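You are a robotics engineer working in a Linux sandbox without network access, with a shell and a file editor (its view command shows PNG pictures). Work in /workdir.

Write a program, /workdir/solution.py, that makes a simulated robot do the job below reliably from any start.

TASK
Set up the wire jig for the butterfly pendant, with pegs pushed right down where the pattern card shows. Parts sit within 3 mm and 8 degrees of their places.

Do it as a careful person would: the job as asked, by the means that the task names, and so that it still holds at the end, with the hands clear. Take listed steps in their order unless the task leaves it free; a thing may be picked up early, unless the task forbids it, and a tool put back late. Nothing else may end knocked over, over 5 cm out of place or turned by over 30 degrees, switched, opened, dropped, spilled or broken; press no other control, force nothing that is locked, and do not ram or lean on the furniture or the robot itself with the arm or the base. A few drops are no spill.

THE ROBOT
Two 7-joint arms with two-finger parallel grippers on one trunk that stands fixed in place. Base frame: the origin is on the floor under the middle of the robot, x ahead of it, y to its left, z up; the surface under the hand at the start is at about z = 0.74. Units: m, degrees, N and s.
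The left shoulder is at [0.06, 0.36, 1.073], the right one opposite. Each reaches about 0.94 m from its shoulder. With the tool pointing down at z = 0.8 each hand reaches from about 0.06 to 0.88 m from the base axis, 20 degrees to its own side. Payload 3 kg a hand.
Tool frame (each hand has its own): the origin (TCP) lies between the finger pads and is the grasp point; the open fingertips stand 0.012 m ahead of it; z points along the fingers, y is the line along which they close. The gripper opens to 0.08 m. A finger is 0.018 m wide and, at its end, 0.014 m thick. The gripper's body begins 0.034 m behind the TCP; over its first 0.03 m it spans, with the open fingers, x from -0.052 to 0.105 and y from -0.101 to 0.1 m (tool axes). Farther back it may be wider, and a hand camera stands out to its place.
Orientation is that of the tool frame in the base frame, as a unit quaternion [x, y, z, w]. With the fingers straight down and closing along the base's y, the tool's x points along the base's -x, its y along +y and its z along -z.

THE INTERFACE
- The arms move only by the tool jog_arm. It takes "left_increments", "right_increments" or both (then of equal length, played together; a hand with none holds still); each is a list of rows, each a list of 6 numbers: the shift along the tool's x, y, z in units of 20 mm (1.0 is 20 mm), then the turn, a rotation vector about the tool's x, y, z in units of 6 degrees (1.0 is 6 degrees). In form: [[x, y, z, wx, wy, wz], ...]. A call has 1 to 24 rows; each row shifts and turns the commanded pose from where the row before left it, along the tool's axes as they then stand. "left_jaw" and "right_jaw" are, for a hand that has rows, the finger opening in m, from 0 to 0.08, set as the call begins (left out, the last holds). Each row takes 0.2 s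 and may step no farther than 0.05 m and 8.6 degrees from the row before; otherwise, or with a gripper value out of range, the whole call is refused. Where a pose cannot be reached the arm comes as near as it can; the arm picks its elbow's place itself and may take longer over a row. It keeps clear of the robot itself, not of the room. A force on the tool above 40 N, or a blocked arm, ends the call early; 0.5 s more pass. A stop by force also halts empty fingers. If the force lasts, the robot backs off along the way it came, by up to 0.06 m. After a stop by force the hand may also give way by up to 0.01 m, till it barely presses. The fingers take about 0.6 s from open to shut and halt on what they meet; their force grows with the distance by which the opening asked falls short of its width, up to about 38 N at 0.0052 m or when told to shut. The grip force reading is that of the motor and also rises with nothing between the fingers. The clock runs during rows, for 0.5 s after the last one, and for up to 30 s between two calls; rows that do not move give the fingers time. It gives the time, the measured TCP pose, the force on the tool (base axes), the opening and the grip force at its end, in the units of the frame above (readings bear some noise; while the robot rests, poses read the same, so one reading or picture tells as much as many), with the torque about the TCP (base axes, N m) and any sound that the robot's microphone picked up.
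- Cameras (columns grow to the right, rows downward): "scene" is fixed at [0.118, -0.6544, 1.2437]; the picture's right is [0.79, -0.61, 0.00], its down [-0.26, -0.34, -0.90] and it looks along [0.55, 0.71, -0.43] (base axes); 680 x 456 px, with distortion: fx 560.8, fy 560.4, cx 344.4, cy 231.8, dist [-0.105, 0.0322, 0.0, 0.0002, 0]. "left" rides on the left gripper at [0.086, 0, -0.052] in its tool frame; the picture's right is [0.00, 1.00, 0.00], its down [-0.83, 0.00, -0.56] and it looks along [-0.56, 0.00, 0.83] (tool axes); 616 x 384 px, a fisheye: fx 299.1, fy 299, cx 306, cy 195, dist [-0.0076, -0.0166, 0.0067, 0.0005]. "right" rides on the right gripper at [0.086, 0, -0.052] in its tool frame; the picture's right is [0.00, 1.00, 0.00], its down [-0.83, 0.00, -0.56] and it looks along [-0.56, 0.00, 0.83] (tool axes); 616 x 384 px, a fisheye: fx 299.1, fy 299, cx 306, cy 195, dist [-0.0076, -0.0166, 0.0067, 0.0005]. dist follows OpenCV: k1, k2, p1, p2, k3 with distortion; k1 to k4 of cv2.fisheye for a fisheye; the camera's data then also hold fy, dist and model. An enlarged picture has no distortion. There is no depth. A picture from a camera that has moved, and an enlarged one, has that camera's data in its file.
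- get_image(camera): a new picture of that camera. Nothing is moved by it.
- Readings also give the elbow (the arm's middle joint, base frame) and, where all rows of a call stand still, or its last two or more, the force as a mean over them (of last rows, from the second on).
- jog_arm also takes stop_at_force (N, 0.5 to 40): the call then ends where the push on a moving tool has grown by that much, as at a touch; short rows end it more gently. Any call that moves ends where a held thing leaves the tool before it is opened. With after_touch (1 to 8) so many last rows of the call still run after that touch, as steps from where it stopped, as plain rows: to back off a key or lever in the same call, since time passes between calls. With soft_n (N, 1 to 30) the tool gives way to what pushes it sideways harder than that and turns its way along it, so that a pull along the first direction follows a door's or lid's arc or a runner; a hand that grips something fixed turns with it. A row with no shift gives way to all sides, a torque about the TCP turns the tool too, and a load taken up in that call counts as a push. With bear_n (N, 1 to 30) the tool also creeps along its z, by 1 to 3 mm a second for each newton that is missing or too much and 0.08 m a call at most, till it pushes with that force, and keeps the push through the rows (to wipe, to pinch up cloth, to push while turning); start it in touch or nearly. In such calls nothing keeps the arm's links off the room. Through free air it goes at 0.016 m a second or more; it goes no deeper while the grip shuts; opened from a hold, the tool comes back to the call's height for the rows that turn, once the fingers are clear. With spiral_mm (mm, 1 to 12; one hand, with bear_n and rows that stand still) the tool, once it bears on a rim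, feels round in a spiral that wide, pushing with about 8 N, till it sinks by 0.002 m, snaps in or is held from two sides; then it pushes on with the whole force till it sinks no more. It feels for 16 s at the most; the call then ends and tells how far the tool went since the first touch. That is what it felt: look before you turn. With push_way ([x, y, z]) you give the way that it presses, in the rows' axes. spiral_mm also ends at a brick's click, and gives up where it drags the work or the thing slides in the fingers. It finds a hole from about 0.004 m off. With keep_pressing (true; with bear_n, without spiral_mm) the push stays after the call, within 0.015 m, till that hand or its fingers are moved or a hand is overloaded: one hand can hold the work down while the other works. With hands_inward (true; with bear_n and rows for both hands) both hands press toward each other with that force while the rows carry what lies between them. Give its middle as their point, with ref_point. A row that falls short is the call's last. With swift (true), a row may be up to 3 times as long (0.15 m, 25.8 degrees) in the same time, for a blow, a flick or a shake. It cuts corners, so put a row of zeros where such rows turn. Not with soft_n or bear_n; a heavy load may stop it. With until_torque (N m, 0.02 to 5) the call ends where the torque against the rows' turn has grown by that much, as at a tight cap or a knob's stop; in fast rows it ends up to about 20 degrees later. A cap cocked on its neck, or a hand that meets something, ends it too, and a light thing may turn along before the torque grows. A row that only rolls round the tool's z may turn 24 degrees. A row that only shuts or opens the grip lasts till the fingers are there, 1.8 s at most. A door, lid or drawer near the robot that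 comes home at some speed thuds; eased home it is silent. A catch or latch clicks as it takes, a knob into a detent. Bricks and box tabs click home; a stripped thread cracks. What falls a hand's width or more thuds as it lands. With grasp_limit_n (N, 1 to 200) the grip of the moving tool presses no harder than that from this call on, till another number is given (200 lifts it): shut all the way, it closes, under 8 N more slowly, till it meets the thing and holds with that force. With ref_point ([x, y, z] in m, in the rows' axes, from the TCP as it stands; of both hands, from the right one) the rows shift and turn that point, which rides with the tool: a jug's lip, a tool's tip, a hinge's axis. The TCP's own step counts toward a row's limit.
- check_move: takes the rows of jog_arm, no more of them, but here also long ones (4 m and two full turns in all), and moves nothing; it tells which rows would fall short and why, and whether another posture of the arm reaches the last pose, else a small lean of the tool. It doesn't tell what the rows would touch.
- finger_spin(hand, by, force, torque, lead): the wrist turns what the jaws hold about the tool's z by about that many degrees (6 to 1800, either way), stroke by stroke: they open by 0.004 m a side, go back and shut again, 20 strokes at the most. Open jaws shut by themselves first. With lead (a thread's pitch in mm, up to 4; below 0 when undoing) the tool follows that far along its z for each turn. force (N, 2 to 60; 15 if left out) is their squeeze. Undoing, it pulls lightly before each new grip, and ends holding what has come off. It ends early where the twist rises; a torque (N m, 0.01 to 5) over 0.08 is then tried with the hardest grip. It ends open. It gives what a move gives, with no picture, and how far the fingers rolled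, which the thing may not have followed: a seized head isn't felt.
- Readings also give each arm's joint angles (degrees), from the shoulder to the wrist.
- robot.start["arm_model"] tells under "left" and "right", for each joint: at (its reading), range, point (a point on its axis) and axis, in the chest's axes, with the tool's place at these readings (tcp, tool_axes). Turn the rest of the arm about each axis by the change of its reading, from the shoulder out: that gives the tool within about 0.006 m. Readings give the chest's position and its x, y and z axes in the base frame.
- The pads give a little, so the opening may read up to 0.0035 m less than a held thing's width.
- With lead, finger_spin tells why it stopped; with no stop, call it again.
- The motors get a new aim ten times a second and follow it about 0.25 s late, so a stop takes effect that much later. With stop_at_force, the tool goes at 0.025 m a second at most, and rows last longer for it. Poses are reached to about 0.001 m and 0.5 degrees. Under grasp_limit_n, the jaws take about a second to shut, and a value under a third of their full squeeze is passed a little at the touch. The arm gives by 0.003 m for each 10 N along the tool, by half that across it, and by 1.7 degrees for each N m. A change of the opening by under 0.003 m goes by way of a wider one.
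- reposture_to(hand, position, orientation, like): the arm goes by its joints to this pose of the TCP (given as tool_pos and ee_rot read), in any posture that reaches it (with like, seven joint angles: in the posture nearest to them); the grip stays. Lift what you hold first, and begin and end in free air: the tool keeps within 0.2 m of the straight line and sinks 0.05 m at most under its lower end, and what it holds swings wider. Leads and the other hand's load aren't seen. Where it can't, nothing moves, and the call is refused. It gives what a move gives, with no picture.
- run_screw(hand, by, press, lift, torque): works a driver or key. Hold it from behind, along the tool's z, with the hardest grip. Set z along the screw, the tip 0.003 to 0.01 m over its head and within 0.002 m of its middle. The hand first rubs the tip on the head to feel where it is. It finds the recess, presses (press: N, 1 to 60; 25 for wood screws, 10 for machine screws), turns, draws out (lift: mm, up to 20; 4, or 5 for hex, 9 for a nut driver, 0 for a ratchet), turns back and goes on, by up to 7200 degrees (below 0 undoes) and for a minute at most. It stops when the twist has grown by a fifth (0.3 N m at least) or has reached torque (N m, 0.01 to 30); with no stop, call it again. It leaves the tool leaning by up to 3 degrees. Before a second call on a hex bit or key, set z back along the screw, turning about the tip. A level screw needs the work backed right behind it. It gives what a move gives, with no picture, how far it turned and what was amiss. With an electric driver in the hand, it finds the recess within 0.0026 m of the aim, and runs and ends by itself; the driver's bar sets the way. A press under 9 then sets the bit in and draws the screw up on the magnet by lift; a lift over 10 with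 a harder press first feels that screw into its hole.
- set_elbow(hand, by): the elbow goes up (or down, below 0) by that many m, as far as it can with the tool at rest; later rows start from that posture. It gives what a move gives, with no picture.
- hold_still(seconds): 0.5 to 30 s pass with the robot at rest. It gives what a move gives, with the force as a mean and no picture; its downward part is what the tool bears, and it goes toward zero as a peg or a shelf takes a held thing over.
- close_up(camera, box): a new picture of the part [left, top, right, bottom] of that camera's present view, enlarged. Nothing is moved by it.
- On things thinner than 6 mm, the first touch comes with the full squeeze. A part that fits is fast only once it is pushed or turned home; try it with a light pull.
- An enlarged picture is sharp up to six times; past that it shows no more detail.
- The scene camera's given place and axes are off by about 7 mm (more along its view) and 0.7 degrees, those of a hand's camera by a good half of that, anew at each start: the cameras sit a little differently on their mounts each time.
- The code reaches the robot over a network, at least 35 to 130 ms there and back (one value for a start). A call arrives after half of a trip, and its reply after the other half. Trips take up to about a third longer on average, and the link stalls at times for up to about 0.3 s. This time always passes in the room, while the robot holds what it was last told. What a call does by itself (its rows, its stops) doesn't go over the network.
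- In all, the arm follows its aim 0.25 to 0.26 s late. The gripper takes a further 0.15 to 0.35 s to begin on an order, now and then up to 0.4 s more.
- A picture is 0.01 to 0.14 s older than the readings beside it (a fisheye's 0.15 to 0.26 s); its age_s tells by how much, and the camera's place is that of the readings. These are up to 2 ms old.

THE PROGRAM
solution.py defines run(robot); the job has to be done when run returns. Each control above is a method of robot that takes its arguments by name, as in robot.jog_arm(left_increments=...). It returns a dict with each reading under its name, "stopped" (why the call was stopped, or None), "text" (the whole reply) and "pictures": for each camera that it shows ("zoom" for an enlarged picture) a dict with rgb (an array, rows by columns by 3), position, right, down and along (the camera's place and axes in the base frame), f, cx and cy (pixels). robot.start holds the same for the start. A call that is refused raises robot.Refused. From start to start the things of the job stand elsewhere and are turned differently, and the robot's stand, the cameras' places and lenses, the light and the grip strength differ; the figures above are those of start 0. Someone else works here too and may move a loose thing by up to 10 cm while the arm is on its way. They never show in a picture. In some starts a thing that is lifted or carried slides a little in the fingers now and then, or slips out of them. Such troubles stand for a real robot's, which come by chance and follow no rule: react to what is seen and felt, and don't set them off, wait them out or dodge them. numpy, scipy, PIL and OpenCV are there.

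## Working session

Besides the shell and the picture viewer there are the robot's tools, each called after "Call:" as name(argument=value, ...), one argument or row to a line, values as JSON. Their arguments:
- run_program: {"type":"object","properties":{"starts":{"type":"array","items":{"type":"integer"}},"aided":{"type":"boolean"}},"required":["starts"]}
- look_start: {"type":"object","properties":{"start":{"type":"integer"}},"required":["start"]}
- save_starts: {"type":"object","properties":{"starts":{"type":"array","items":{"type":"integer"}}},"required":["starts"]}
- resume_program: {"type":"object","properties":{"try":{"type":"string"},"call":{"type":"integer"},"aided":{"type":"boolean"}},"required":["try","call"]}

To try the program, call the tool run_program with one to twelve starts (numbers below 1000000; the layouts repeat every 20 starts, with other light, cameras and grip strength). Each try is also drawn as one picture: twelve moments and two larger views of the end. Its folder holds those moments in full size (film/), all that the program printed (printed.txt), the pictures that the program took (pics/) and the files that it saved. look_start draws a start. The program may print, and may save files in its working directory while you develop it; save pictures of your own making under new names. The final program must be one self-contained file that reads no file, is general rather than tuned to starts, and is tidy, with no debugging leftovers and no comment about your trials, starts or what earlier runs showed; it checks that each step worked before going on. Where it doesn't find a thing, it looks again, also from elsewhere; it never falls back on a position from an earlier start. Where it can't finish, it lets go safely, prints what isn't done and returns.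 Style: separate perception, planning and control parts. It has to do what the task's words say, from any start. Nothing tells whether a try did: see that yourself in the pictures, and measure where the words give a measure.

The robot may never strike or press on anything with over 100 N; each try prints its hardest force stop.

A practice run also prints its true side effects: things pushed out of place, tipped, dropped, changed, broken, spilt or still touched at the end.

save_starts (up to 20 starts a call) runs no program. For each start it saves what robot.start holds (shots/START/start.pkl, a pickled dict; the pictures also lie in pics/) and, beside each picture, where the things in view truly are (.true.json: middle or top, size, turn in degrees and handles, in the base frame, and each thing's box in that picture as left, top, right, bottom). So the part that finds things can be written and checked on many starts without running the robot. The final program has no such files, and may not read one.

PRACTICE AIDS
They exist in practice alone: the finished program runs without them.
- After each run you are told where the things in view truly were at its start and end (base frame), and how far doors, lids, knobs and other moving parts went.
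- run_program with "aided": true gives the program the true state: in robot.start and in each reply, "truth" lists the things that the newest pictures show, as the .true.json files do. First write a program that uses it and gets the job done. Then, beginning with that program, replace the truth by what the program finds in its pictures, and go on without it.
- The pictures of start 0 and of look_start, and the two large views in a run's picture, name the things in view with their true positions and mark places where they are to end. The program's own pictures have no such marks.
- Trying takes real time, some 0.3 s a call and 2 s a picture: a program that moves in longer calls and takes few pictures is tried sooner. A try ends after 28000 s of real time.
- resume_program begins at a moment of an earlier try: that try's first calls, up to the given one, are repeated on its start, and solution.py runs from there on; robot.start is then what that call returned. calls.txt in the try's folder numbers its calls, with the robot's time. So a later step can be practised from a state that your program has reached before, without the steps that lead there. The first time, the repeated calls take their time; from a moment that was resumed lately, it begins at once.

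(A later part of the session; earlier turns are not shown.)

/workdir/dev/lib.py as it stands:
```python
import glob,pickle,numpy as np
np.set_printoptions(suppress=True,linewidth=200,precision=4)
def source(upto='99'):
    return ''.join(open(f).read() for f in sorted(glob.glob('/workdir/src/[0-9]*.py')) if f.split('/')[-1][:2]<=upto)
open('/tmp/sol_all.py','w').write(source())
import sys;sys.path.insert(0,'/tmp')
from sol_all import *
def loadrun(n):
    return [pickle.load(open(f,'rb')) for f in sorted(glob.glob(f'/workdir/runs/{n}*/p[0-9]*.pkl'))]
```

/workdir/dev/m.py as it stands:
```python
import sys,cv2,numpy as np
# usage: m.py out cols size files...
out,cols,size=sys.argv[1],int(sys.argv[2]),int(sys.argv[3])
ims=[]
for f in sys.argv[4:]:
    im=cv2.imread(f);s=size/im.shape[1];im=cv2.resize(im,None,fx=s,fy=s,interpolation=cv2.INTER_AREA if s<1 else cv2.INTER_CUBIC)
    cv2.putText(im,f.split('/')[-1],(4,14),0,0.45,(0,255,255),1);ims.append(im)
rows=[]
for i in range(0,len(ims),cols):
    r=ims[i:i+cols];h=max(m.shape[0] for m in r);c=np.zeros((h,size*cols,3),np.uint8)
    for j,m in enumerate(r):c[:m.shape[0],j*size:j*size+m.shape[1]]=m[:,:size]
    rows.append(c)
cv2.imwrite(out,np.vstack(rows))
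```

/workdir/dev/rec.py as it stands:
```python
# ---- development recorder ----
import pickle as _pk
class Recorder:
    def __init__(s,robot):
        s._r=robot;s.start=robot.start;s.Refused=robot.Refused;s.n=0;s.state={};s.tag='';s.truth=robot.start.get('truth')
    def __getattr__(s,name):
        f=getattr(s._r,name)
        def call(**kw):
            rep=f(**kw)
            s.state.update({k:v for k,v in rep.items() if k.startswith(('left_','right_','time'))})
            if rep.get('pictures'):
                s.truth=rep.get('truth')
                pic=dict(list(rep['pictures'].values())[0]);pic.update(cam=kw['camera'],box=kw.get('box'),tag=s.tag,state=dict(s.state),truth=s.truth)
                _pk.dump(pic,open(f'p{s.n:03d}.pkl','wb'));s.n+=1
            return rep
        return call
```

Call:
run_program(
  starts=[0,1,2,3,4,5,6,7,8,9],
  aided=true,
)

```text
start 0: the program ran to its end; ended at 61 s after 51 calls; force stops 0; side effects: none; picture: runs/008_start0/film.png
truly, at the start (base frame, m): wire jig plate middle [0.583, 0.028, 0.748], turned -79.0 degrees; blue jig peg middle [0.619, 0.388, 0.749], turned 179.0 degrees; gold jig peg middle [0.677, 0.326, 0.761], turned 89.0 degrees; red jig peg middle [0.676, 0.278, 0.761], turned 89.0 degrees; black jig peg middle [0.736, 0.406, 0.746], turned 43.0 degrees; black jig peg middle [0.716, 0.179, 0.746], turned 176.0 degrees; black jig peg middle [0.643, -0.332, 0.746], turned 120.0 degrees; red jig peg middle [0.665, -0.135, 0.761], turned 87.0 degrees; blue jig peg middle [0.663, -0.183, 0.761], turned 87.0 degrees; red jig peg middle [0.661, -0.231, 0.761], turned 87.0 degrees; black jig peg middle [0.726, -0.051, 0.746], turned 60.0 degrees; gold jig peg middle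 [0.733, -0.294, 0.755], turned 151.0 degrees; green jig peg middle [0.617, -0.133, 0.761], turned 87.0 degrees; dark peg block middle [0.663, -0.183, 0.749], turned -93.0 degrees; green jig peg middle [0.627, 0.231, 0.761], turned 89.0 degrees; green jig peg middle [0.675, 0.23, 0.761], turned 89.0 degrees
truly, at the end (base frame, m): wire jig plate middle [0.583, 0.028, 0.748], turned -79.0 degrees; blue jig peg middle [0.619, 0.388, 0.749], turned 179.0 degrees; gold jig peg middle [0.677, 0.326, 0.761], turned 89.0 degrees; red jig peg middle [0.676, 0.278, 0.761], turned 89.0 degrees; black jig peg middle [0.736, 0.406, 0.746], turned 43.0 degrees; black jig peg middle [0.716, 0.179, 0.746], turned 176.0 degrees; black jig peg middle [0.643, -0.332, 0.746], turned 120.0 degrees; red jig peg middle [0.665, -0.135, 0.761], turned 87.0 degrees; blue jig peg middle [0.663, -0.183, 0.761], turned 87.0 degrees; red jig peg middle [0.661, -0.231, 0.761], turned 87.0 degrees; black jig peg middle [0.726, -0.051, 0.746], turned 60.0 degrees; gold jig peg middle [0.733, -0.294, 0.755], turned 151.0 degrees; green jig peg middle [0.627, 0.231, 0.761], turned 89.0 degrees; pale peg block middle [0.676, 0.278, 0.749], turned -91.0 degrees; green jig peg middle [0.675, 0.23, 0.761], turned 89.0 degrees; green jig peg middle [0.617, -0.133, 0.761], turned 87.0 degrees
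None [-0.0009  0.0005 -0.002 ]
None [ 0.000825  0.00045  -0.000975]
None [-0.000975  0.000225 -0.001425]
None [0.00015 0.0009  0.00165]
None
0 0.5980441825525743 45.0 None [-1.96355419e-04  8.95067166e-04  6.84625254e-06] [15.2, 31.6, 20.4, 94.7, -11.3, 65.8, 6.9]
0.01021756061329983 0.5360090904928042 114.04327799950482 None [ 9.21272286e-04 -5.80410954e-05  3.63229087e-04] [23.8, 26.5, 8.1, 110.4, -5.2, 43.7, 72.5]
0 0.455255835692536 45.0 None [0.00076282 0.00053708 0.00069148] [13.6, 23.1, 16.4, 127.8, -22.2, 13.0, 16.2]
0 0.5360090904928042 -24.043277999504824 None [-0.00051909 -0.00128018 -0.00013677] [0.9, 31.3, 35.0, 110.0, -24.6, 46.1, -53.1]
None [ 0.      0.0011 -0.0002]
None [ 1.95e-03 -7.50e-05  4.50e-04]
None [ 0.00015 -0.00015  0.00015]
None [-0.0009    0.0012   -0.000225]
None
0 0.6293835733479544 -45.0 None [-1.52564299e-03 -6.08290797e-04  6.84625254e-06] [18.7, 38.1, 23.2, 84.8, -14.6, 70.5, 8.2]
0.010452224861952833 0.5675896992841293 -114.08944492310687 None [-0.00044459 -0.00029469  0.00056323] [26.2, 31.1, 10.5, 103.0, -7.5, 46.6, 73.8]
0 0.48679531630652373 -45.0 None [0.0012316  0.00082747 0.00019148] [16.4, 27.6, 18.4, 120.8, -25.8, 16.2, 18.8]
0 0.5675896992841294 24.089444923106896 None [-0.00024265 -0.00151924  0.00086323] [4.8, 37.0, 36.8, 102.0, -27.7, 50.4, -52.3]

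start 1: the program ran to its end; ended at 64 s after 51 calls; force stops 0; side effects: none; picture: runs/008_start1/film.png
truly, at the start (base frame, m): wire jig plate middle [0.587, -0.024, 0.748], turned 57.0 degrees; blue jig peg middle [0.64, 0.254, 0.761], turned 89.0 degrees; gold jig peg middle [0.688, 0.253, 0.761], turned 89.0 degrees; red jig peg middle [0.687, 0.205, 0.761], turned 89.0 degrees; black jig peg middle [0.736, 0.253, 0.761], turned 89.0 degrees; black jig peg middle [0.747, 0.016, 0.746], turned -155.0 degrees; black jig peg middle [0.637, -0.431, 0.746], turned -17.0 degrees; red jig peg middle [0.622, -0.181, 0.755], turned -176.0 degrees; blue jig peg middle [0.656, -0.292, 0.761], turned 92.0 degrees; red jig peg middle [0.657, -0.34, 0.761], turned 92.0 degrees; black jig peg middle [0.719, -0.182, 0.746], turned 94.0 degrees; gold jig peg middle [0.705, -0.338, 0.761], turned 92.0 degrees; green jig peg middle [0.639, 0.158, 0.761], turned 89.0 degrees; green jig peg middle [0.606, -0.245, 0.761], turned 92.0 degrees; dark peg block middle [0.656, -0.292, 0.749], turned -88.0 degrees; green jig peg middle [0.687, 0.157, 0.761], turned 89.0 degrees
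truly, at the end (base frame, m): wire jig plate middle [0.587, -0.024, 0.748], turned 57.0 degrees; blue jig peg middle [0.64, 0.254, 0.761], turned 89.0 degrees; gold jig peg middle [0.688, 0.253, 0.761], turned 89.0 degrees; red jig peg middle [0.687, 0.205, 0.761], turned 89.0 degrees; black jig peg middle [0.736, 0.253, 0.761], turned 89.0 degrees; black jig peg middle [0.747, 0.016, 0.746], turned -155.0 degrees; black jig peg middle [0.637, -0.431, 0.746], turned -17.0 degrees; red jig peg middle [0.622, -0.181, 0.755], turned -176.0 degrees; blue jig peg middle [0.656, -0.292, 0.761], turned 92.0 degrees; red jig peg middle [0.657, -0.34, 0.761], turned 92.0 degrees; black jig peg middle [0.719, -0.182, 0.746], turned 94.0 degrees; gold jig peg middle [0.705, -0.338, 0.761], turned 92.0 degrees; green jig peg middle [0.606, -0.245, 0.761], turned 92.0 degrees; dark peg block middle [0.656, -0.292, 0.749], turned -88.0 degrees; green jig peg middle [0.639, 0.158, 0.761], turned 89.0 degrees; pale peg block middle [0.687, 0.205, 0.749], turned -91.0 degrees
None [ 8.0e-04  1.0e-04 -1.2e-03]
None [-0.00105  -0.000375 -0.001575]
None [-0.00135  -0.000675 -0.000525]
None [-4.5e-04 -7.5e-05 -7.5e-04]
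None
0 0.630116273318963 45.0 None [ 3.58241558e-04 -4.96579201e-05  1.06846253e-04] [30.2, 36.5, 7.6, 84.5, -4.8, 69.5, 2.6]
0.010457559940394701 0.568336500495691 114.09048846772993 None [0.00050626 0.00091839 0.00016323] [38.8, 30.9, -4.1, 102.7, 2.7, 46.4, 67.5]
0 0.4875519631774566 45.0 None [ 0.00051907 -0.00100849  0.00029148] [27.8, 26.2, 7.5, 121.5, -11.5, 14.7, 8.6]
0 0.568336500495691 -24.090488467729926 None [-0.00013065  0.00064501  0.00046323] [14.8, 33.5, 24.7, 102.4, -18.2, 48.0, -57.9]
None [ 0.0012 -0.0008 -0.0015]
None [ 0.0021   -0.000975 -0.000375]
None [-0.00015  -0.000975 -0.0012  ]
None [-0.00045  0.0003   0.0003 ]
None
0 0.6032825184368504 -45.0 None [0.0002292  0.00086477 0.00020685] [11.8, 33.8, 25.2, 92.6, -14.5, 67.2, 8.6]
0.01025835340115862 0.5412986138918794 -114.05134119050146 None [-0.00029229 -0.00015961  0.00086323] [19.9, 27.4, 12.4, 109.4, -8.0, 44.2, 74.1]
0 0.4605493642986904 -45.0 None [-1.56429206e-04  5.93167179e-04  9.14775697e-05] [9.1, 24.6, 20.7, 126.2, -29.1, 14.2, 21.6]
0 0.5412986138918795 24.05134119050146 None [-0.00019735  0.00058499  0.00116323] [-3.4, 34.0, 40.2, 108.4, -29.0, 48.0, -50.7]

start 2: the program ran to its end; ended at 62 s after 51 calls; force stops 0; side effects: none; picture: runs/008_start2/film.png
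truly, at the start (base frame, m): wire jig plate middle [0.641, 0.046, 0.748], turned 57.0 degrees; blue jig peg middle [0.731, 0.454, 0.755], turned -141.0 degrees; gold jig peg middle [0.663, 0.321, 0.761], turned 82.0 degrees; red jig peg middle [0.657, 0.274, 0.761], turned 82.0 degrees; black jig peg middle [0.72, 0.385, 0.746], turned -121.0 degrees; black jig peg middle [0.698, 0.22, 0.761], turned 82.0 degrees; black jig peg middle [0.688, -0.312, 0.746], turned -121.0 degrees; red jig peg middle [0.67, -0.142, 0.761], turned 90.0 degrees; blue jig peg middle [0.67, -0.19, 0.761], turned 90.0 degrees; red jig peg middle [0.67, -0.238, 0.761], turned 90.0 degrees; black jig peg middle [0.718, -0.142, 0.761], turned 90.0 degrees; gold jig peg middle [0.75, -0.299, 0.755], turned 56.0 degrees; green jig peg middle [0.603, 0.233, 0.761], turned 82.0 degrees; green jig peg middle [0.65, 0.226, 0.761], turned 82.0 degrees; green jig peg middle [0.622, -0.142, 0.761], turned 90.0 degrees; dark peg block middle [0.67, -0.19, 0.749], turned -90.0 degrees
truly, at the end (base frame, m): wire jig plate middle [0.641, 0.046, 0.748], turned 57.0 degrees; blue jig peg middle [0.731, 0.454, 0.755], turned -141.0 degrees; gold jig peg middle [0.663, 0.321, 0.761], turned 82.0 degrees; red jig peg middle [0.657, 0.274, 0.761], turned 82.0 degrees; black jig peg middle [0.72, 0.385, 0.746], turned -121.0 degrees; black jig peg middle [0.698, 0.22, 0.761], turned 82.0 degrees; black jig peg middle [0.688, -0.312, 0.746], turned -121.0 degrees; red jig peg middle [0.67, -0.142, 0.761], turned 90.0 degrees; blue jig peg middle [0.67, -0.19, 0.761], turned 90.0 degrees; red jig peg middle [0.67, -0.238, 0.761], turned 90.0 degrees; black jig peg middle [0.718, -0.142, 0.761], turned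 90.0 degrees; gold jig peg middle [0.75, -0.299, 0.755], turned 56.0 degrees; green jig peg middle [0.603, 0.233, 0.761], turned 82.0 degrees; pale peg block middle [0.657, 0.274, 0.749], turned -98.0 degrees; green jig peg middle [0.65, 0.226, 0.761], turned 82.0 degrees; green jig peg middle [0.622, -0.142, 0.761], turned 90.0 degrees
None [-0.0008 -0.0013 -0.0008]
None [ 0.0018 -0.0003 -0.0012]
None [0.0006 0.0003 0.0015]
None [-0.001275 -0.00165   0.0012  ]
None
0 0.6385828647355433 45.0 None [-0.0014344   0.00046707 -0.00159315] [18.6, 38.3, 12.9, 82.4, -8.4, 70.3, 4.5]
0.010517388728911052 0.5768639398394289 114.1021728347618 None [-0.00048515  0.00234517 -0.00033677] [26.7, 32.0, 0.8, 100.8, -0.4, 47.2, 69.1]
0 0.49606916821541286 45.0 None [-0.0002059   0.00101276  0.00089148] [16.0, 27.3, 11.3, 119.7, -16.0, 16.0, 11.5]
0 0.576863939839429 -24.10217283476186 None [ 0.0014192   0.00105972 -0.00013677] [4.4, 36.1, 28.3, 99.5, -21.5, 49.9, -56.1]
None [ 0.0e+00 -1.0e-04  2.2e-03]
None [ 0.001425 -0.002325  0.00105 ]
None [ 2.1e-03 -7.5e-05  7.5e-05]
None [ 0.000825  0.00075  -0.001275]
None
0.435382304523345 0.6863934023429598 -45.0 None [0.00118168 0.00013726 0.00120685] [21.3, 52.2, 23.4, 60.4, -17.8, 80.9, 7.4]
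0.010830893882493652 0.6249899229282453 -114.16286322282991 None [0.00043238 0.00016517 0.00046323] [25.0, 40.9, 11.4, 86.3, -9.1, 53.4, 74.2]
0 0.5441440980460034 -45.0 None [-0.00037261 -0.00018348  0.00059148] [13.2, 35.7, 21.9, 107.6, -28.9, 23.1, 19.8]
0 0.6249899229282453 24.162863222829913 None [-0.00024525  0.00069544  0.00066323] [7.3, 47.3, 37.3, 85.1, -31.6, 58.2, -52.4]

start 3: the program ran to its end; ended at 65 s after 51 calls; force stops 0; side effects: none; picture: runs/008_start3/film.png
truly, at the start (base frame, m): wire jig plate middle [0.526, -0.042, 0.748], turned -5.0 degrees; blue jig peg middle [0.523, 0.22, 0.755], turned -83.0 degrees; gold jig peg middle [0.812, 0.251, 0.755], turned 45.0 degrees; red jig peg middle [0.67, 0.24, 0.761], turned 90.0 degrees; black jig peg middle [0.711, 0.381, 0.746], turned 178.0 degrees; black jig peg middle [0.675, 0.149, 0.746], turned 160.0 degrees; black jig peg middle [0.516, -0.186, 0.746], turned -91.0 degrees; red jig peg middle [0.67, -0.192, 0.761], turned 90.0 degrees; blue jig peg middle [0.67, -0.24, 0.761], turned 90.0 degrees; red jig peg middle [0.67, -0.288, 0.761], turned 90.0 degrees; black jig peg middle [0.691, -0.072, 0.746], turned -84.0 degrees; gold jig peg middle [0.771, -0.282, 0.752], turned -90.0 degrees; green jig peg middle [0.622, 0.192, 0.761], turned 90.0 degrees; green jig peg middle [0.67, 0.192, 0.761], turned 90.0 degrees; green jig peg middle [0.622, -0.192, 0.761], turned 90.0 degrees; pale peg block middle [0.67, 0.24, 0.749], turned -90.0 degrees
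truly, at the end (base frame, m): wire jig plate middle [0.526, -0.042, 0.748], turned -5.0 degrees; blue jig peg middle [0.523, 0.22, 0.755], turned -83.0 degrees; gold jig peg middle [0.812, 0.251, 0.755], turned 45.0 degrees; red jig peg middle [0.67, 0.24, 0.761], turned 90.0 degrees; black jig peg middle [0.711, 0.381, 0.746], turned 178.0 degrees; black jig peg middle [0.675, 0.149, 0.746], turned 160.0 degrees; black jig peg middle [0.516, -0.186, 0.746], turned -91.0 degrees; red jig peg middle [0.67, -0.192, 0.761], turned 90.0 degrees; blue jig peg middle [0.67, -0.24, 0.761], turned 90.0 degrees; red jig peg middle [0.67, -0.288, 0.761], turned 90.0 degrees; black jig peg middle [0.691, -0.072, 0.746], turned -84.0 degrees; gold jig peg middle [0.771, -0.282, 0.752], turned -90.0 degrees; green jig peg middle [0.622, 0.192, 0.761], turned 90.0 degrees; green jig peg middle [0.622, -0.192, 0.761], turned 90.0 degrees; pale peg block middle [0.67, 0.24, 0.749], turned -90.0 degrees; dark peg block middle [0.67, -0.24, 0.749], turned -90.0 degrees
None [ 0.     -0.001  -0.0008]
None [-1.575e-03 -2.250e-04 -7.500e-05]
None [ 0.001425  0.       -0.001575]
None [ 0.001275 -0.0006    0.0006  ]
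None
0 0.5936219408165521 44.99999999999997 None [-0.00203516  0.00047091 -0.00029315] [26.0, 30.3, 17.5, 96.2, -9.7, 65.2, 6.2]
0.010182728235850895 0.5315507605696422 114.03638020723537 None [ 1.83095601e-03 -8.02810984e-06 -8.36770913e-04] [34.2, 25.8, 5.8, 111.7, -3.5, 42.4, 71.1]
0 0.4508038385655054 45.0 None [ 8.10166092e-04  4.61040454e-05 -3.08522430e-04] [23.7, 22.5, 14.8, 128.7, -20.1, 12.3, 14.9]
0 0.5315507605696422 -24.036380207235368 None [ 0.0001307  -0.00034207  0.00016323] [10.5, 30.3, 33.3, 110.7, -22.9, 45.9, -54.0]
None [ 1.e-04  2.e-04 -4.e-04]
None [-0.002025 -0.001575 -0.0015  ]
None [0.000525 0.002025 0.00045 ]
None [ 0.000375 -0.000525 -0.00105 ]
None
0 0.543097184837296 -45.0 None [ 0.00204202  0.00113944 -0.00089315] [17.1, 22.5, 18.7, 108.6, -8.1, 60.3, 5.2]
0.009750525781698754 0.4805719652846089 -113.94979002615557 None [ 0.0004989  -0.0009411  -0.00093677] [25.1, 18.7, 8.1, 123.3, -4.1, 38.6, 71.5]
0 0.3999089494638184 -45.0 None [-0.0006674  -0.00123578 -0.00020852] [16.7, 16.2, 14.3, 139.3, -21.3, 7.7, 16.1]
0 0.480571965284609 23.94979002615554 None [-3.56458944e-04 -8.33599685e-04  6.32290866e-05] [0.7, 22.2, 34.9, 123.1, -20.1, 40.1, -55.0]

start 4: the program ran to its end; ended at 63 s after 51 calls; force stops 0; side effects: none; picture: runs/008_start4/film.png
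truly, at the start (base frame, m): wire jig plate middle [0.77, 0.0, 0.748], turned -90.0 degrees; blue jig peg middle [0.65, 0.231, 0.755], turned -120.0 degrees; gold jig peg middle [0.765, 0.379, 0.755], turned 160.0 degrees; red jig peg middle [0.78, 0.241, 0.761], turned 88.0 degrees; black jig peg middle [0.829, 0.287, 0.761], turned 88.0 degrees; black jig peg middle [0.835, 0.134, 0.746], turned -148.0 degrees; black jig peg middle [0.739, -0.391, 0.746], turned 57.0 degrees; red jig peg middle [0.77, -0.192, 0.761], turned 90.0 degrees; blue jig peg middle [0.77, -0.24, 0.761], turned 90.0 degrees; red jig peg middle [0.77, -0.288, 0.761], turned 90.0 degrees; black jig peg middle [0.787, -0.143, 0.746], turned 98.0 degrees; gold jig peg middle [0.879, -0.259, 0.755], turned -131.0 degrees; green jig peg middle [0.731, 0.194, 0.761], turned 88.0 degrees; green jig peg middle [0.779, 0.193, 0.761], turned 88.0 degrees; pale peg block middle [0.78, 0.241, 0.749], turned -92.0 degrees; green jig peg middle [0.722, -0.192, 0.761], turned 90.0 degrees
truly, at the end (base frame, m): wire jig plate middle [0.77, 0.0, 0.748], turned -90.0 degrees; blue jig peg middle [0.65, 0.231, 0.755], turned -120.0 degrees; gold jig peg middle [0.765, 0.379, 0.755], turned 160.0 degrees; red jig peg middle [0.78, 0.241, 0.761], turned 88.0 degrees; black jig peg middle [0.829, 0.287, 0.761], turned 88.0 degrees; black jig peg middle [0.835, 0.134, 0.746], turned -148.0 degrees; black jig peg middle [0.739, -0.391, 0.746], turned 57.0 degrees; red jig peg middle [0.77, -0.192, 0.761], turned 90.0 degrees; blue jig peg middle [0.77, -0.24, 0.761], turned 90.0 degrees; red jig peg middle [0.77, -0.288, 0.761], turned 90.0 degrees; black jig peg middle [0.787, -0.143, 0.746], turned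 98.0 degrees; gold jig peg middle [0.879, -0.259, 0.755], turned -131.0 degrees; green jig peg middle [0.722, -0.192, 0.761], turned 90.0 degrees; green jig peg middle [0.731, 0.194, 0.761], turned 88.0 degrees
None [-0.0007 -0.0005 -0.0004]
None [ 1.50e-04 -9.75e-04 -7.50e-05]
None [ 0.000675  0.0003   -0.001125]
None [-0.000225  0.00075  -0.000675]
None
inf 0.7731806143857691 45.0 None [-0.03532662  0.01010911  0.01000685] [22.5, 66.9, 17.3, 31.0, -17.7, 88.2, 7.9]
inf 0.7122501286173598 114.25425148330612 None [-0.02338666  0.00732748  0.00796323] [21.6, 51.0, 7.9, 67.9, -9.5, 57.7, 76.6]
0 0.6313336611485216 45.0 None [-0.01598578  0.00363306  0.00469148] [11.4, 44.7, 18.1, 90.8, -28.9, 27.4, 20.6]
inf 0.7122501286173596 -24.25425148330615 None [-0.01277278  0.00419889  0.00486323] [10.7, 60.3, 31.8, 57.4, -30.9, 67.4, -55.8]
None [ 0.0005  0.0009 -0.0009]
None [ 0.000375 -0.00015  -0.000375]
None [-0.00045   0.00105  -0.000375]
None [5.25e-04 8.25e-04 7.50e-05]
None
inf 0.7732705687935293 -45.0 None [-0.03672422 -0.00721385  0.01300685] [21.7, 64.5, 17.9, 35.5, -18.1, 86.1, 8.9]
inf 0.7123405182541706 -114.25433579839293 None [-0.02388836 -0.00652929  0.00976323] [21.6, 50.9, 8.0, 67.7, -9.6, 58.1, 77.2]
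0 0.6314239888623863 -45.0 None [-0.01658759 -0.00422949  0.00639148] [11.2, 44.5, 18.3, 91.1, -29.5, 27.2, 21.0]
inf 0.7123405182541707 24.25433579839293 None [-0.01277032 -0.0040986   0.00486323] [10.2, 60.1, 32.1, 58.4, -31.3, 66.4, -55.5]

start 5: the program ran to its end; ended at 64 s after 51 calls; force stops 0; side effects: none; picture: runs/008_start5/film.png
truly, at the start (base frame, m): wire jig plate middle [0.583, 0.084, 0.748], turned 123.0 degrees; blue jig peg middle [0.432, 0.295, 0.755], turned 9.0 degrees; gold jig peg middle [0.752, 0.478, 0.755], turned -59.0 degrees; red jig peg middle [0.68, 0.335, 0.761], turned 88.0 degrees; black jig peg middle [0.816, 0.339, 0.746], turned 28.0 degrees; black jig peg middle [0.726, 0.286, 0.761], turned 88.0 degrees; black jig peg middle [0.723, -0.286, 0.746], turned -110.0 degrees; red jig peg middle [0.67, -0.092, 0.761], turned 90.0 degrees; blue jig peg middle [0.67, -0.14, 0.761], turned 90.0 degrees; red jig peg middle [0.67, -0.188, 0.761], turned 90.0 degrees; black jig peg middle [0.767, -0.119, 0.746], turned -177.0 degrees; gold jig peg middle [0.782, -0.289, 0.755], turned -105.0 degrees; green jig peg middle [0.63, 0.289, 0.761], turned 88.0 degrees; green jig peg middle [0.678, 0.287, 0.761], turned 88.0 degrees; pale peg block middle [0.68, 0.335, 0.749], turned -92.0 degrees; green jig peg middle [0.622, -0.092, 0.761], turned 90.0 degrees
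truly, at the end (base frame, m): wire jig plate middle [0.583, 0.084, 0.748], turned 123.0 degrees; blue jig peg middle [0.432, 0.295, 0.755], turned 9.0 degrees; gold jig peg middle [0.752, 0.478, 0.755], turned -59.0 degrees; red jig peg middle [0.68, 0.335, 0.761], turned 88.0 degrees; black jig peg middle [0.816, 0.339, 0.746], turned 28.0 degrees; black jig peg middle [0.726, 0.286, 0.761], turned 88.0 degrees; black jig peg middle [0.723, -0.286, 0.746], turned -110.0 degrees; red jig peg middle [0.67, -0.092, 0.761], turned 90.0 degrees; blue jig peg middle [0.67, -0.14, 0.761], turned 90.0 degrees; red jig peg middle [0.67, -0.188, 0.761], turned 90.0 degrees; black jig peg middle [0.767, -0.119, 0.746], turned -177.0 degrees; gold jig peg middle [0.782, -0.289, 0.755], turned -105.0 degrees; green jig peg middle [0.63, 0.289, 0.761], turned 88.0 degrees; pale peg block middle [0.68, 0.335, 0.749], turned -92.0 degrees; green jig peg middle [0.678, 0.287, 0.761], turned 88.0 degrees; dark peg block middle [0.67, -0.14, 0.749], turned -90.0 degrees
None [ 0.0003 -0.0013 -0.0016]
None [ 0.00075 -0.0003  -0.00045]
None [ 0.002175 -0.00075   0.      ]
None [1.425e-03 7.500e-05 9.000e-04]
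None
0 0.5699416786697318 45.0 None [ 0.00025302  0.00055635 -0.00069315] [11.3, 26.7, 18.6, 102.2, -8.9, 62.8, 5.7]
0.009988569743737468 0.507687000665054 113.99771329512009 None [-6.10545177e-04 -2.38019066e-04  6.32290866e-05] [20.1, 22.2, 6.9, 117.4, -4.2, 40.8, 72.1]
0 0.4270008875409693 45.0 None [-5.21095989e-04  7.14907115e-05 -6.08522430e-04] [10.5, 19.5, 14.5, 134.0, -20.8, 9.6, 15.5]
0 0.5076870006650541 -23.997713295120036 None [-0.00029142  0.00057549  0.00046323] [-4.3, 26.3, 34.2, 117.0, -21.7, 42.7, -54.4]
None [-0.0006  0.0011  0.    ]
None [0.000225 0.000675 0.001275]
None [ 0.00075 -0.0009  -0.0012 ]
None [ 0.00e+00 -2.25e-04 -7.50e-05]
None
0.009179473687386773 0.6638323827966187 -45.0 None [ 0.00064491 -0.00063077 -0.00149315] [26.4, 45.4, 20.6, 72.0, -15.0, 75.4, 7.3]
0.010687961158447376 0.6022940285478656 -114.13530384053165 None [-0.00082664  0.00028316 -0.00073677] [32.3, 36.7, 8.5, 93.5, -6.5, 50.2, 72.9]
0 0.5214810468236584 -45.0 None [ 0.00030051  0.00074834 -0.00030852] [21.7, 31.9, 17.8, 113.2, -24.0, 19.6, 16.9]
0 0.6022940285478655 24.135303840531634 None [-0.00065007  0.00031177  0.00016323] [13.0, 42.3, 34.5, 92.1, -27.8, 54.6, -53.4]

start 6: the program ran to its end; ended at 63 s after 51 calls; force stops 0; side effects: none; picture: runs/008_start6/film.png
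truly, at the start (base frame, m): wire jig plate middle [0.635, 0.073, 0.748], turned 35.0 degrees; blue jig peg middle [0.535, 0.404, 0.755], turned -29.0 degrees; gold jig peg middle [0.725, 0.437, 0.755], turned 154.0 degrees; red jig peg middle [0.667, 0.292, 0.761], turned 88.0 degrees; black jig peg middle [0.716, 0.339, 0.761], turned 88.0 degrees; black jig peg middle [0.75, 0.241, 0.746], turned 175.0 degrees; black jig peg middle [0.55, -0.274, 0.746], turned 108.0 degrees; red jig peg middle [0.786, -0.202, 0.755], turned 123.0 degrees; blue jig peg middle [0.679, -0.201, 0.761], turned 99.0 degrees; red jig peg middle [0.686, -0.249, 0.761], turned 99.0 degrees; black jig peg middle [0.652, -0.091, 0.746], turned -10.0 degrees; gold jig peg middle [0.734, -0.242, 0.761], turned 99.0 degrees; green jig peg middle [0.617, 0.246, 0.761], turned 88.0 degrees; green jig peg middle [0.665, 0.244, 0.761], turned 88.0 degrees; pale peg block middle [0.667, 0.292, 0.749], turned -92.0 degrees; green jig peg middle [0.625, -0.161, 0.761], turned 99.0 degrees
truly, at the end (base frame, m): wire jig plate middle [0.635, 0.073, 0.748], turned 35.0 degrees; blue jig peg middle [0.535, 0.404, 0.755], turned -29.0 degrees; gold jig peg middle [0.725, 0.437, 0.755], turned 154.0 degrees; red jig peg middle [0.667, 0.292, 0.761], turned 88.0 degrees; black jig peg middle [0.716, 0.339, 0.761], turned 88.0 degrees; black jig peg middle [0.75, 0.241, 0.746], turned 175.0 degrees; black jig peg middle [0.55, -0.274, 0.746], turned 108.0 degrees; red jig peg middle [0.786, -0.202, 0.755], turned 123.0 degrees; blue jig peg middle [0.679, -0.201, 0.761], turned 99.0 degrees; red jig peg middle [0.686, -0.249, 0.761], turned 99.0 degrees; black jig peg middle [0.652, -0.091,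 0.746], turned -10.0 degrees; gold jig peg middle [0.734, -0.242, 0.761], turned 99.0 degrees; green jig peg middle [0.617, 0.246, 0.761], turned 88.0 degrees; pale peg block middle [0.667, 0.292, 0.749], turned -92.0 degrees; green jig peg middle [0.665, 0.244, 0.761], turned 88.0 degrees; green jig peg middle [0.625, -0.161, 0.761], turned 99.0 degrees
None [-0.0005  0.0002  0.0004]
None [-0.000975  0.00075  -0.001125]
None [ 0.00075  -0.000675 -0.00105 ]
None [-0.0003   -0.000825  0.000675]
None
0 0.6208587662727185 45.0 None [ 0.00090738  0.00267788 -0.00119315] [11.1, 35.9, 19.2, 87.6, -11.7, 68.6, 6.4]
0.010390522112493465 0.5590105624832586 114.07735642052415 None [6.60457912e-04 7.74713689e-05 6.32290866e-05] [19.6, 29.6, 6.5, 105.2, -4.7, 45.3, 72.3]
0 0.478237689278142 45.0 None [ 0.00086394 -0.00136809  0.00059148] [9.4, 25.9, 15.5, 122.8, -21.7, 15.2, 15.9]
0 0.5590105624832586 -24.077356420524183 None [-0.00054102  0.00020691  0.00086323] [-4.0, 34.8, 34.9, 104.6, -25.8, 48.5, -53.0]
None [ 0.0007 -0.0005 -0.0018]
None [-0.0012 -0.0006  0.0009]
None [ 0.000975  0.00015  -0.0018  ]
None [ 0.000675 -0.000975 -0.00135 ]
None
0.8758182391438529 0.697434064468478 -45.0 None [0.00247901 0.00235167 0.00150685] [25.7, 56.3, 22.1, 52.5, -17.8, 84.1, 6.5]
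0.01089790894357228 0.6360972862130003 -114.17572201058879 None [-0.0002894  -0.00026309 -0.00063677] [27.8, 43.0, 10.8, 82.7, -8.8, 55.1, 73.7]
0 0.5552410821290336 -45.0 None [-0.00084723 -0.00086704  0.00059148] [17.2, 36.7, 20.2, 105.3, -26.5, 23.6, 17.5]
0 0.6360972862130002 24.1757220105888 None [ 3.56417702e-05 -2.95650148e-04  6.32290866e-05] [11.8, 48.7, 35.1, 81.5, -30.1, 59.4, -53.7]

start 7: the program ran to its end; ended at 66 s after 51 calls; force stops 0; side effects: none; picture: runs/008_start7/film.png
truly, at the start (base frame, m): wire jig plate middle [0.574, 0.174, 0.748], turned 12.0 degrees; blue jig peg middle [0.61, 0.513, 0.755], turned -116.0 degrees; gold jig peg middle [0.67, 0.438, 0.761], turned 90.0 degrees; red jig peg middle [0.67, 0.39, 0.761], turned 90.0 degrees; black jig peg middle [0.743, 0.533, 0.746], turned -79.0 degrees; black jig peg middle [0.721, 0.239, 0.746], turned 84.0 degrees; black jig peg middle [0.622, -0.138, 0.761], turned 90.0 degrees; red jig peg middle [0.67, -0.042, 0.761], turned 90.0 degrees; blue jig peg middle [0.67, -0.09, 0.761], turned 90.0 degrees; red jig peg middle [0.679, -0.246, 0.755], turned -70.0 degrees; black jig peg middle [0.683, 0.028, 0.746], turned 58.0 degrees; gold jig peg middle [0.718, -0.138, 0.761], turned 90.0 degrees; green jig peg middle [0.622, 0.342, 0.761], turned 90.0 degrees; green jig peg middle [0.67, 0.342, 0.761], turned 90.0 degrees; pale peg block middle [0.67, 0.39, 0.749], turned -90.0 degrees; green jig peg middle [0.622, -0.042, 0.761], turned 90.0 degrees
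truly, at the end (base frame, m): wire jig plate middle [0.574, 0.174, 0.748], turned 12.0 degrees; blue jig peg middle [0.61, 0.513, 0.755], turned -116.0 degrees; gold jig peg middle [0.67, 0.438, 0.761], turned 90.0 degrees; red jig peg middle [0.67, 0.39, 0.761], turned 90.0 degrees; black jig peg middle [0.743, 0.533, 0.746], turned -79.0 degrees; black jig peg middle [0.721, 0.239, 0.746], turned 84.0 degrees; black jig peg middle [0.622, -0.138, 0.761], turned 90.0 degrees; red jig peg middle [0.67, -0.042, 0.761], turned 90.0 degrees; blue jig peg middle [0.67, -0.09, 0.761], turned 90.0 degrees; red jig peg middle [0.679, -0.246, 0.755], turned -70.0 degrees; black jig peg middle [0.683, 0.028, 0.746], turned 58.0 degrees; gold jig peg middle [0.718, -0.138, 0.761], turned 90.0 degrees; green jig peg middle [0.622, 0.342, 0.761], turned 90.0 degrees; green jig peg middle [0.67, 0.342, 0.761], turned 90.0 degrees; pale peg block middle [0.67, 0.39, 0.749], turned -90.0 degrees
None [ 0.0003 -0.0007 -0.0002]
None [ 3.75e-04 -7.50e-05 -4.50e-04]
None [ 0.00015   0.000525 -0.000375]
None [0.000525 0.000825 0.00015 ]
None
0 0.5258544171051489 45.0 None [-0.00037103  0.0009635   0.00030685] [9.4, 18.5, 11.0, 113.4, -3.9, 58.5, 2.7]
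0.009586804274385722 0.46314385407158476 113.9164890959911 None [-5.06921827e-04 -9.87553123e-05 -3.67709134e-05] [17.0, 15.9, 1.8, 127.2, -0.3, 37.1, 69.1]
0 0.3825019009805612 45.0 None [-4.23716575e-04 -7.74059038e-04 -8.52243031e-06] [8.0, 13.8, 9.7, 143.0, -13.5, 5.7, 10.4]
0 0.46314385407158454 -23.916489095991096 None [-6.18676639e-04 -1.21334426e-04  6.32290866e-05] [-6.9, 18.1, 27.7, 126.8, -13.7, 38.1, -59.4]
None [ 2.e-04 -2.e-04 -1.e-04]
None [-7.50e-05  7.50e-05  5.25e-04]
None [ 0.       -0.0003   -0.000225]
None [-0.00075  -0.000225 -0.0006  ]
None
inf 0.7186276225083109 -45.0 None [-5.27396873e-04  1.36600796e-04  6.84625254e-06] [40.2, 68.4, 20.1, 29.4, -18.2, 93.9, 3.8]
0.011021320610818019 0.6573977392073588 -114.19929910548282 None [-0.00022778 -0.00030943  0.00036323] [37.3, 47.5, 11.2, 74.7, -9.6, 58.7, 73.9]
0 0.5765045496237572 -45.0 None [ 0.0002744  -0.00044651  0.00059148] [25.5, 40.5, 22.1, 99.2, -28.9, 27.1, 18.5]
0 0.6573977392073587 24.19929910548285 None [-0.00012815  0.00035001  0.00046323] [22.6, 53.4, 36.1, 73.5, -31.9, 63.1, -54.1]

start 8: the program ran to its end; ended at 63 s after 51 calls; force stops 0; side effects: none; picture: runs/008_start8/film.png
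truly, at the start (base frame, m): wire jig plate middle [0.6, 0.131, 0.748], turned 87.0 degrees; blue jig peg middle [0.628, 0.446, 0.755], turned -104.0 degrees; gold jig peg middle [0.67, 0.388, 0.761], turned 90.0 degrees; red jig peg middle [0.67, 0.34, 0.761], turned 90.0 degrees; black jig peg middle [0.722, 0.44, 0.746], turned 0.0 degrees; black jig peg middle [0.745, 0.213, 0.746], turned -51.0 degrees; black jig peg middle [0.652, -0.344, 0.746], turned 168.0 degrees; red jig peg middle [0.675, -0.075, 0.761], turned 92.0 degrees; blue jig peg middle [0.677, -0.123, 0.761], turned 92.0 degrees; red jig peg middle [0.772, -0.28, 0.755], turned 153.0 degrees; black jig peg middle [0.773, -0.082, 0.746], turned 90.0 degrees; gold jig peg middle [0.726, -0.17, 0.761], turned 92.0 degrees; green jig peg middle [0.622, 0.292, 0.761], turned 90.0 degrees; green jig peg middle [0.67, 0.292, 0.761], turned 90.0 degrees; pale peg block middle [0.67, 0.34, 0.749], turned -90.0 degrees; green jig peg middle [0.627, -0.077, 0.761], turned 92.0 degrees
truly, at the end (base frame, m): wire jig plate middle [0.6, 0.131, 0.748], turned 87.0 degrees; blue jig peg middle [0.628, 0.446, 0.755], turned -104.0 degrees; gold jig peg middle [0.67, 0.388, 0.761], turned 90.0 degrees; red jig peg middle [0.67, 0.34, 0.761], turned 90.0 degrees; black jig peg middle [0.722, 0.44, 0.746], turned 0.0 degrees; black jig peg middle [0.745, 0.213, 0.746], turned -51.0 degrees; black jig peg middle [0.652, -0.344, 0.746], turned 168.0 degrees; red jig peg middle [0.675, -0.075, 0.761], turned 92.0 degrees; blue jig peg middle [0.677, -0.123, 0.761], turned 92.0 degrees; red jig peg middle [0.772, -0.28, 0.755], turned 153.0 degrees; black jig peg middle [0.773, -0.082, 0.746], turned 90.0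 degrees; gold jig peg middle [0.726, -0.17, 0.761], turned 92.0 degrees; green jig peg middle [0.622, 0.292, 0.761], turned 90.0 degrees; pale peg block middle [0.67, 0.34, 0.749], turned -90.0 degrees; green jig peg middle [0.67, 0.292, 0.761], turned 90.0 degrees
None [ 0.0014 -0.002  -0.0002]
None [-0.001275  0.00015   0.000675]
None [-1.50e-04  1.05e-03 -7.50e-05]
None [ 0.0006  -0.00135 -0.00045]
None
0 0.5654661406870377 45.0 None [-0.00080378  0.00075278  0.00030685] [12.2, 24.8, 12.0, 104.0, -5.5, 61.6, 3.5]
0.009950023577816018 0.5031519522003415 113.9899921960457 None [ 0.00064511  0.00069687 -0.00023677] [20.9, 21.5, 1.0, 118.4, -0.6, 40.2, 69.4]
0 0.4224489414954262 45.0 None [ 0.00042431 -0.00016992 -0.00040852] [11.0, 18.6, 9.9, 135.1, -15.1, 9.0, 11.5]
0 0.5031519522003415 -23.989992196045705 None [ 5.78791919e-04 -2.36448146e-04 -3.67709134e-05] [-3.8, 24.4, 28.6, 117.9, -17.7, 41.7, -57.1]
None [ 4.e-04 -7.e-04  1.e-04]
None [ 0.00015  -0.002025 -0.000675]
None [ 0.00165  -0.00075   0.000675]
None [ 1.2e-03 -7.5e-05  7.5e-05]
None
1.4023110152054223 0.7073676854440734 -45.0 None [-0.00012933 -0.00022927 -0.00089315] [31.0, 59.5, 24.2, 47.4, -20.1, 86.3, 6.7]
0.010956559985899159 0.6460813200467345 -114.1869435125684 None [ 9.44174971e-05 -4.43670734e-04 -2.36770913e-04] [31.6, 45.5, 13.3, 78.7, -11.3, 57.3, 75.0]
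0 0.5652068351176219 -45.0 None [-0.00029554  0.00069917  0.00039148] [21.0, 38.9, 22.4, 102.2, -29.4, 25.6, 19.2]
0 0.6460813200467345 24.186943512568405 None [-5.02912576e-04  4.71156804e-05 -5.36770913e-04] [16.2, 51.7, 38.0, 77.9, -33.1, 61.4, -53.0]

start 9: the program ran to its end; ended at 61 s after 51 calls; force stops 0; side effects: none; picture: runs/008_start9/film.png
truly, at the start (base frame, m): wire jig plate middle [0.527, 0.05, 0.748], turned 167.0 degrees; blue jig peg middle [0.605, 0.391, 0.749], turned 175.0 degrees; gold jig peg middle [0.644, 0.43, 0.755], turned 171.0 degrees; red jig peg middle [0.658, 0.331, 0.761], turned -13.0 degrees; black jig peg middle [0.779, 0.327, 0.746], turned 20.0 degrees; black jig peg middle [0.751, 0.247, 0.746], turned -4.0 degrees; black jig peg middle [0.553, -0.258, 0.746], turned -90.0 degrees; red jig peg middle [0.738, -0.077, 0.755], turned -113.0 degrees; blue jig peg middle [0.649, -0.188, 0.761], turned 91.0 degrees; red jig peg middle [0.65, -0.236, 0.761], turned 91.0 degrees; black jig peg middle [0.677, -0.046, 0.746], turned -130.0 degrees; gold jig peg middle [0.713, -0.288, 0.752], turned 0.0 degrees; green jig peg middle [0.601, 0.24, 0.761], turned 84.0 degrees; green jig peg middle [0.648, 0.236, 0.761], turned 84.0 degrees; green jig peg middle [0.601, -0.141, 0.761], turned 91.0 degrees; dark peg block middle [0.65, -0.188, 0.749], turned -89.0 degrees
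truly, at the end (base frame, m): wire jig plate middle [0.527, 0.05, 0.748], turned 167.0 degrees; blue jig peg middle [0.605, 0.391, 0.749], turned 175.0 degrees; gold jig peg middle [0.644, 0.43, 0.755], turned 171.0 degrees; red jig peg middle [0.658, 0.331, 0.761], turned -13.0 degrees; black jig peg middle [0.779, 0.327, 0.746], turned 20.0 degrees; black jig peg middle [0.751, 0.247, 0.746], turned -4.0 degrees; black jig peg middle [0.553, -0.258, 0.746], turned -90.0 degrees; red jig peg middle [0.738, -0.077, 0.755], turned -113.0 degrees; blue jig peg middle [0.649, -0.188, 0.761], turned 91.0 degrees; red jig peg middle [0.65, -0.236, 0.761], turned 91.0 degrees; black jig peg middle [0.677, -0.046, 0.746], turned -130.0 degrees; gold jig peg middle [0.713, -0.288, 0.752], turned 0.0 degrees; green jig peg middle [0.601, 0.24, 0.761], turned 84.0 degrees; pale peg block middle [0.653, 0.283, 0.749], turned -96.0 degrees; green jig peg middle [0.648, 0.236, 0.761], turned 84.0 degrees; green jig peg middle [0.601, -0.141, 0.761], turned 91.0 degrees
None [ 0.0014  0.0012 -0.0011]
None [-0.00105  -0.000525 -0.002325]
None [0.       0.00105  0.000975]
None [ 0.000825 -0.000525 -0.00045 ]
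None
0 0.5394150621498838 45.0 None [-5.34429262e-04 -3.01478629e-04 -9.31537475e-05] [24.2, 20.7, 10.1, 110.0, -3.8, 59.7, 2.6]
0.009716340640730745 0.476853426325276 113.9428600057787 None [ 0.00068584  0.00042162 -0.00113677] [32.0, 17.9, 0.5, 124.5, 0.0, 37.3, 68.9]
0 0.39619749416915395 45.0 None [-0.00073448 -0.00056683  0.00089148] [21.8, 15.2, 9.6, 140.4, -13.5, 6.6, 10.3]
0 0.476853426325276 -23.942860005778698 None [-0.00029986  0.00026924 -0.00043677] [6.8, 20.3, 27.9, 123.9, -15.0, 39.0, -58.5]
None [ 0.0005  0.0012 -0.0013]
None [-0.000225 -0.000225 -0.000675]
None [0.001425 0.000975 0.00015 ]
None [ 0.00045  -0.00315  -0.000825]
None
0 0.5998435379631942 -45.0 None [ 5.04135405e-04 -6.30936112e-04 -9.31537475e-05] [19.8, 33.2, 25.7, 93.7, -14.5, 66.8, 8.5]
0.010231606619849707 0.5378229774353293 -114.04605617753381 None [-7.17097470e-04 -7.87974590e-05  9.63229087e-04] [28.1, 26.9, 13.0, 110.3, -8.6, 43.9, 74.8]
0 0.4570671860646105 -45.0 None [ 0.00010524 -0.00022556 -0.00060852] [18.9, 24.0, 19.7, 127.2, -27.9, 13.5, 20.6]
0 0.5378229774353293 24.046056177533842 None [-0.00047667  0.00017769 -0.00063677] [5.9, 33.3, 39.3, 109.2, -28.0, 47.5, -51.0]
```

```bash
cd /workdir; cat >> solution.py <<'E'
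def print(*a): pass
E
```

```text
(no output)
```

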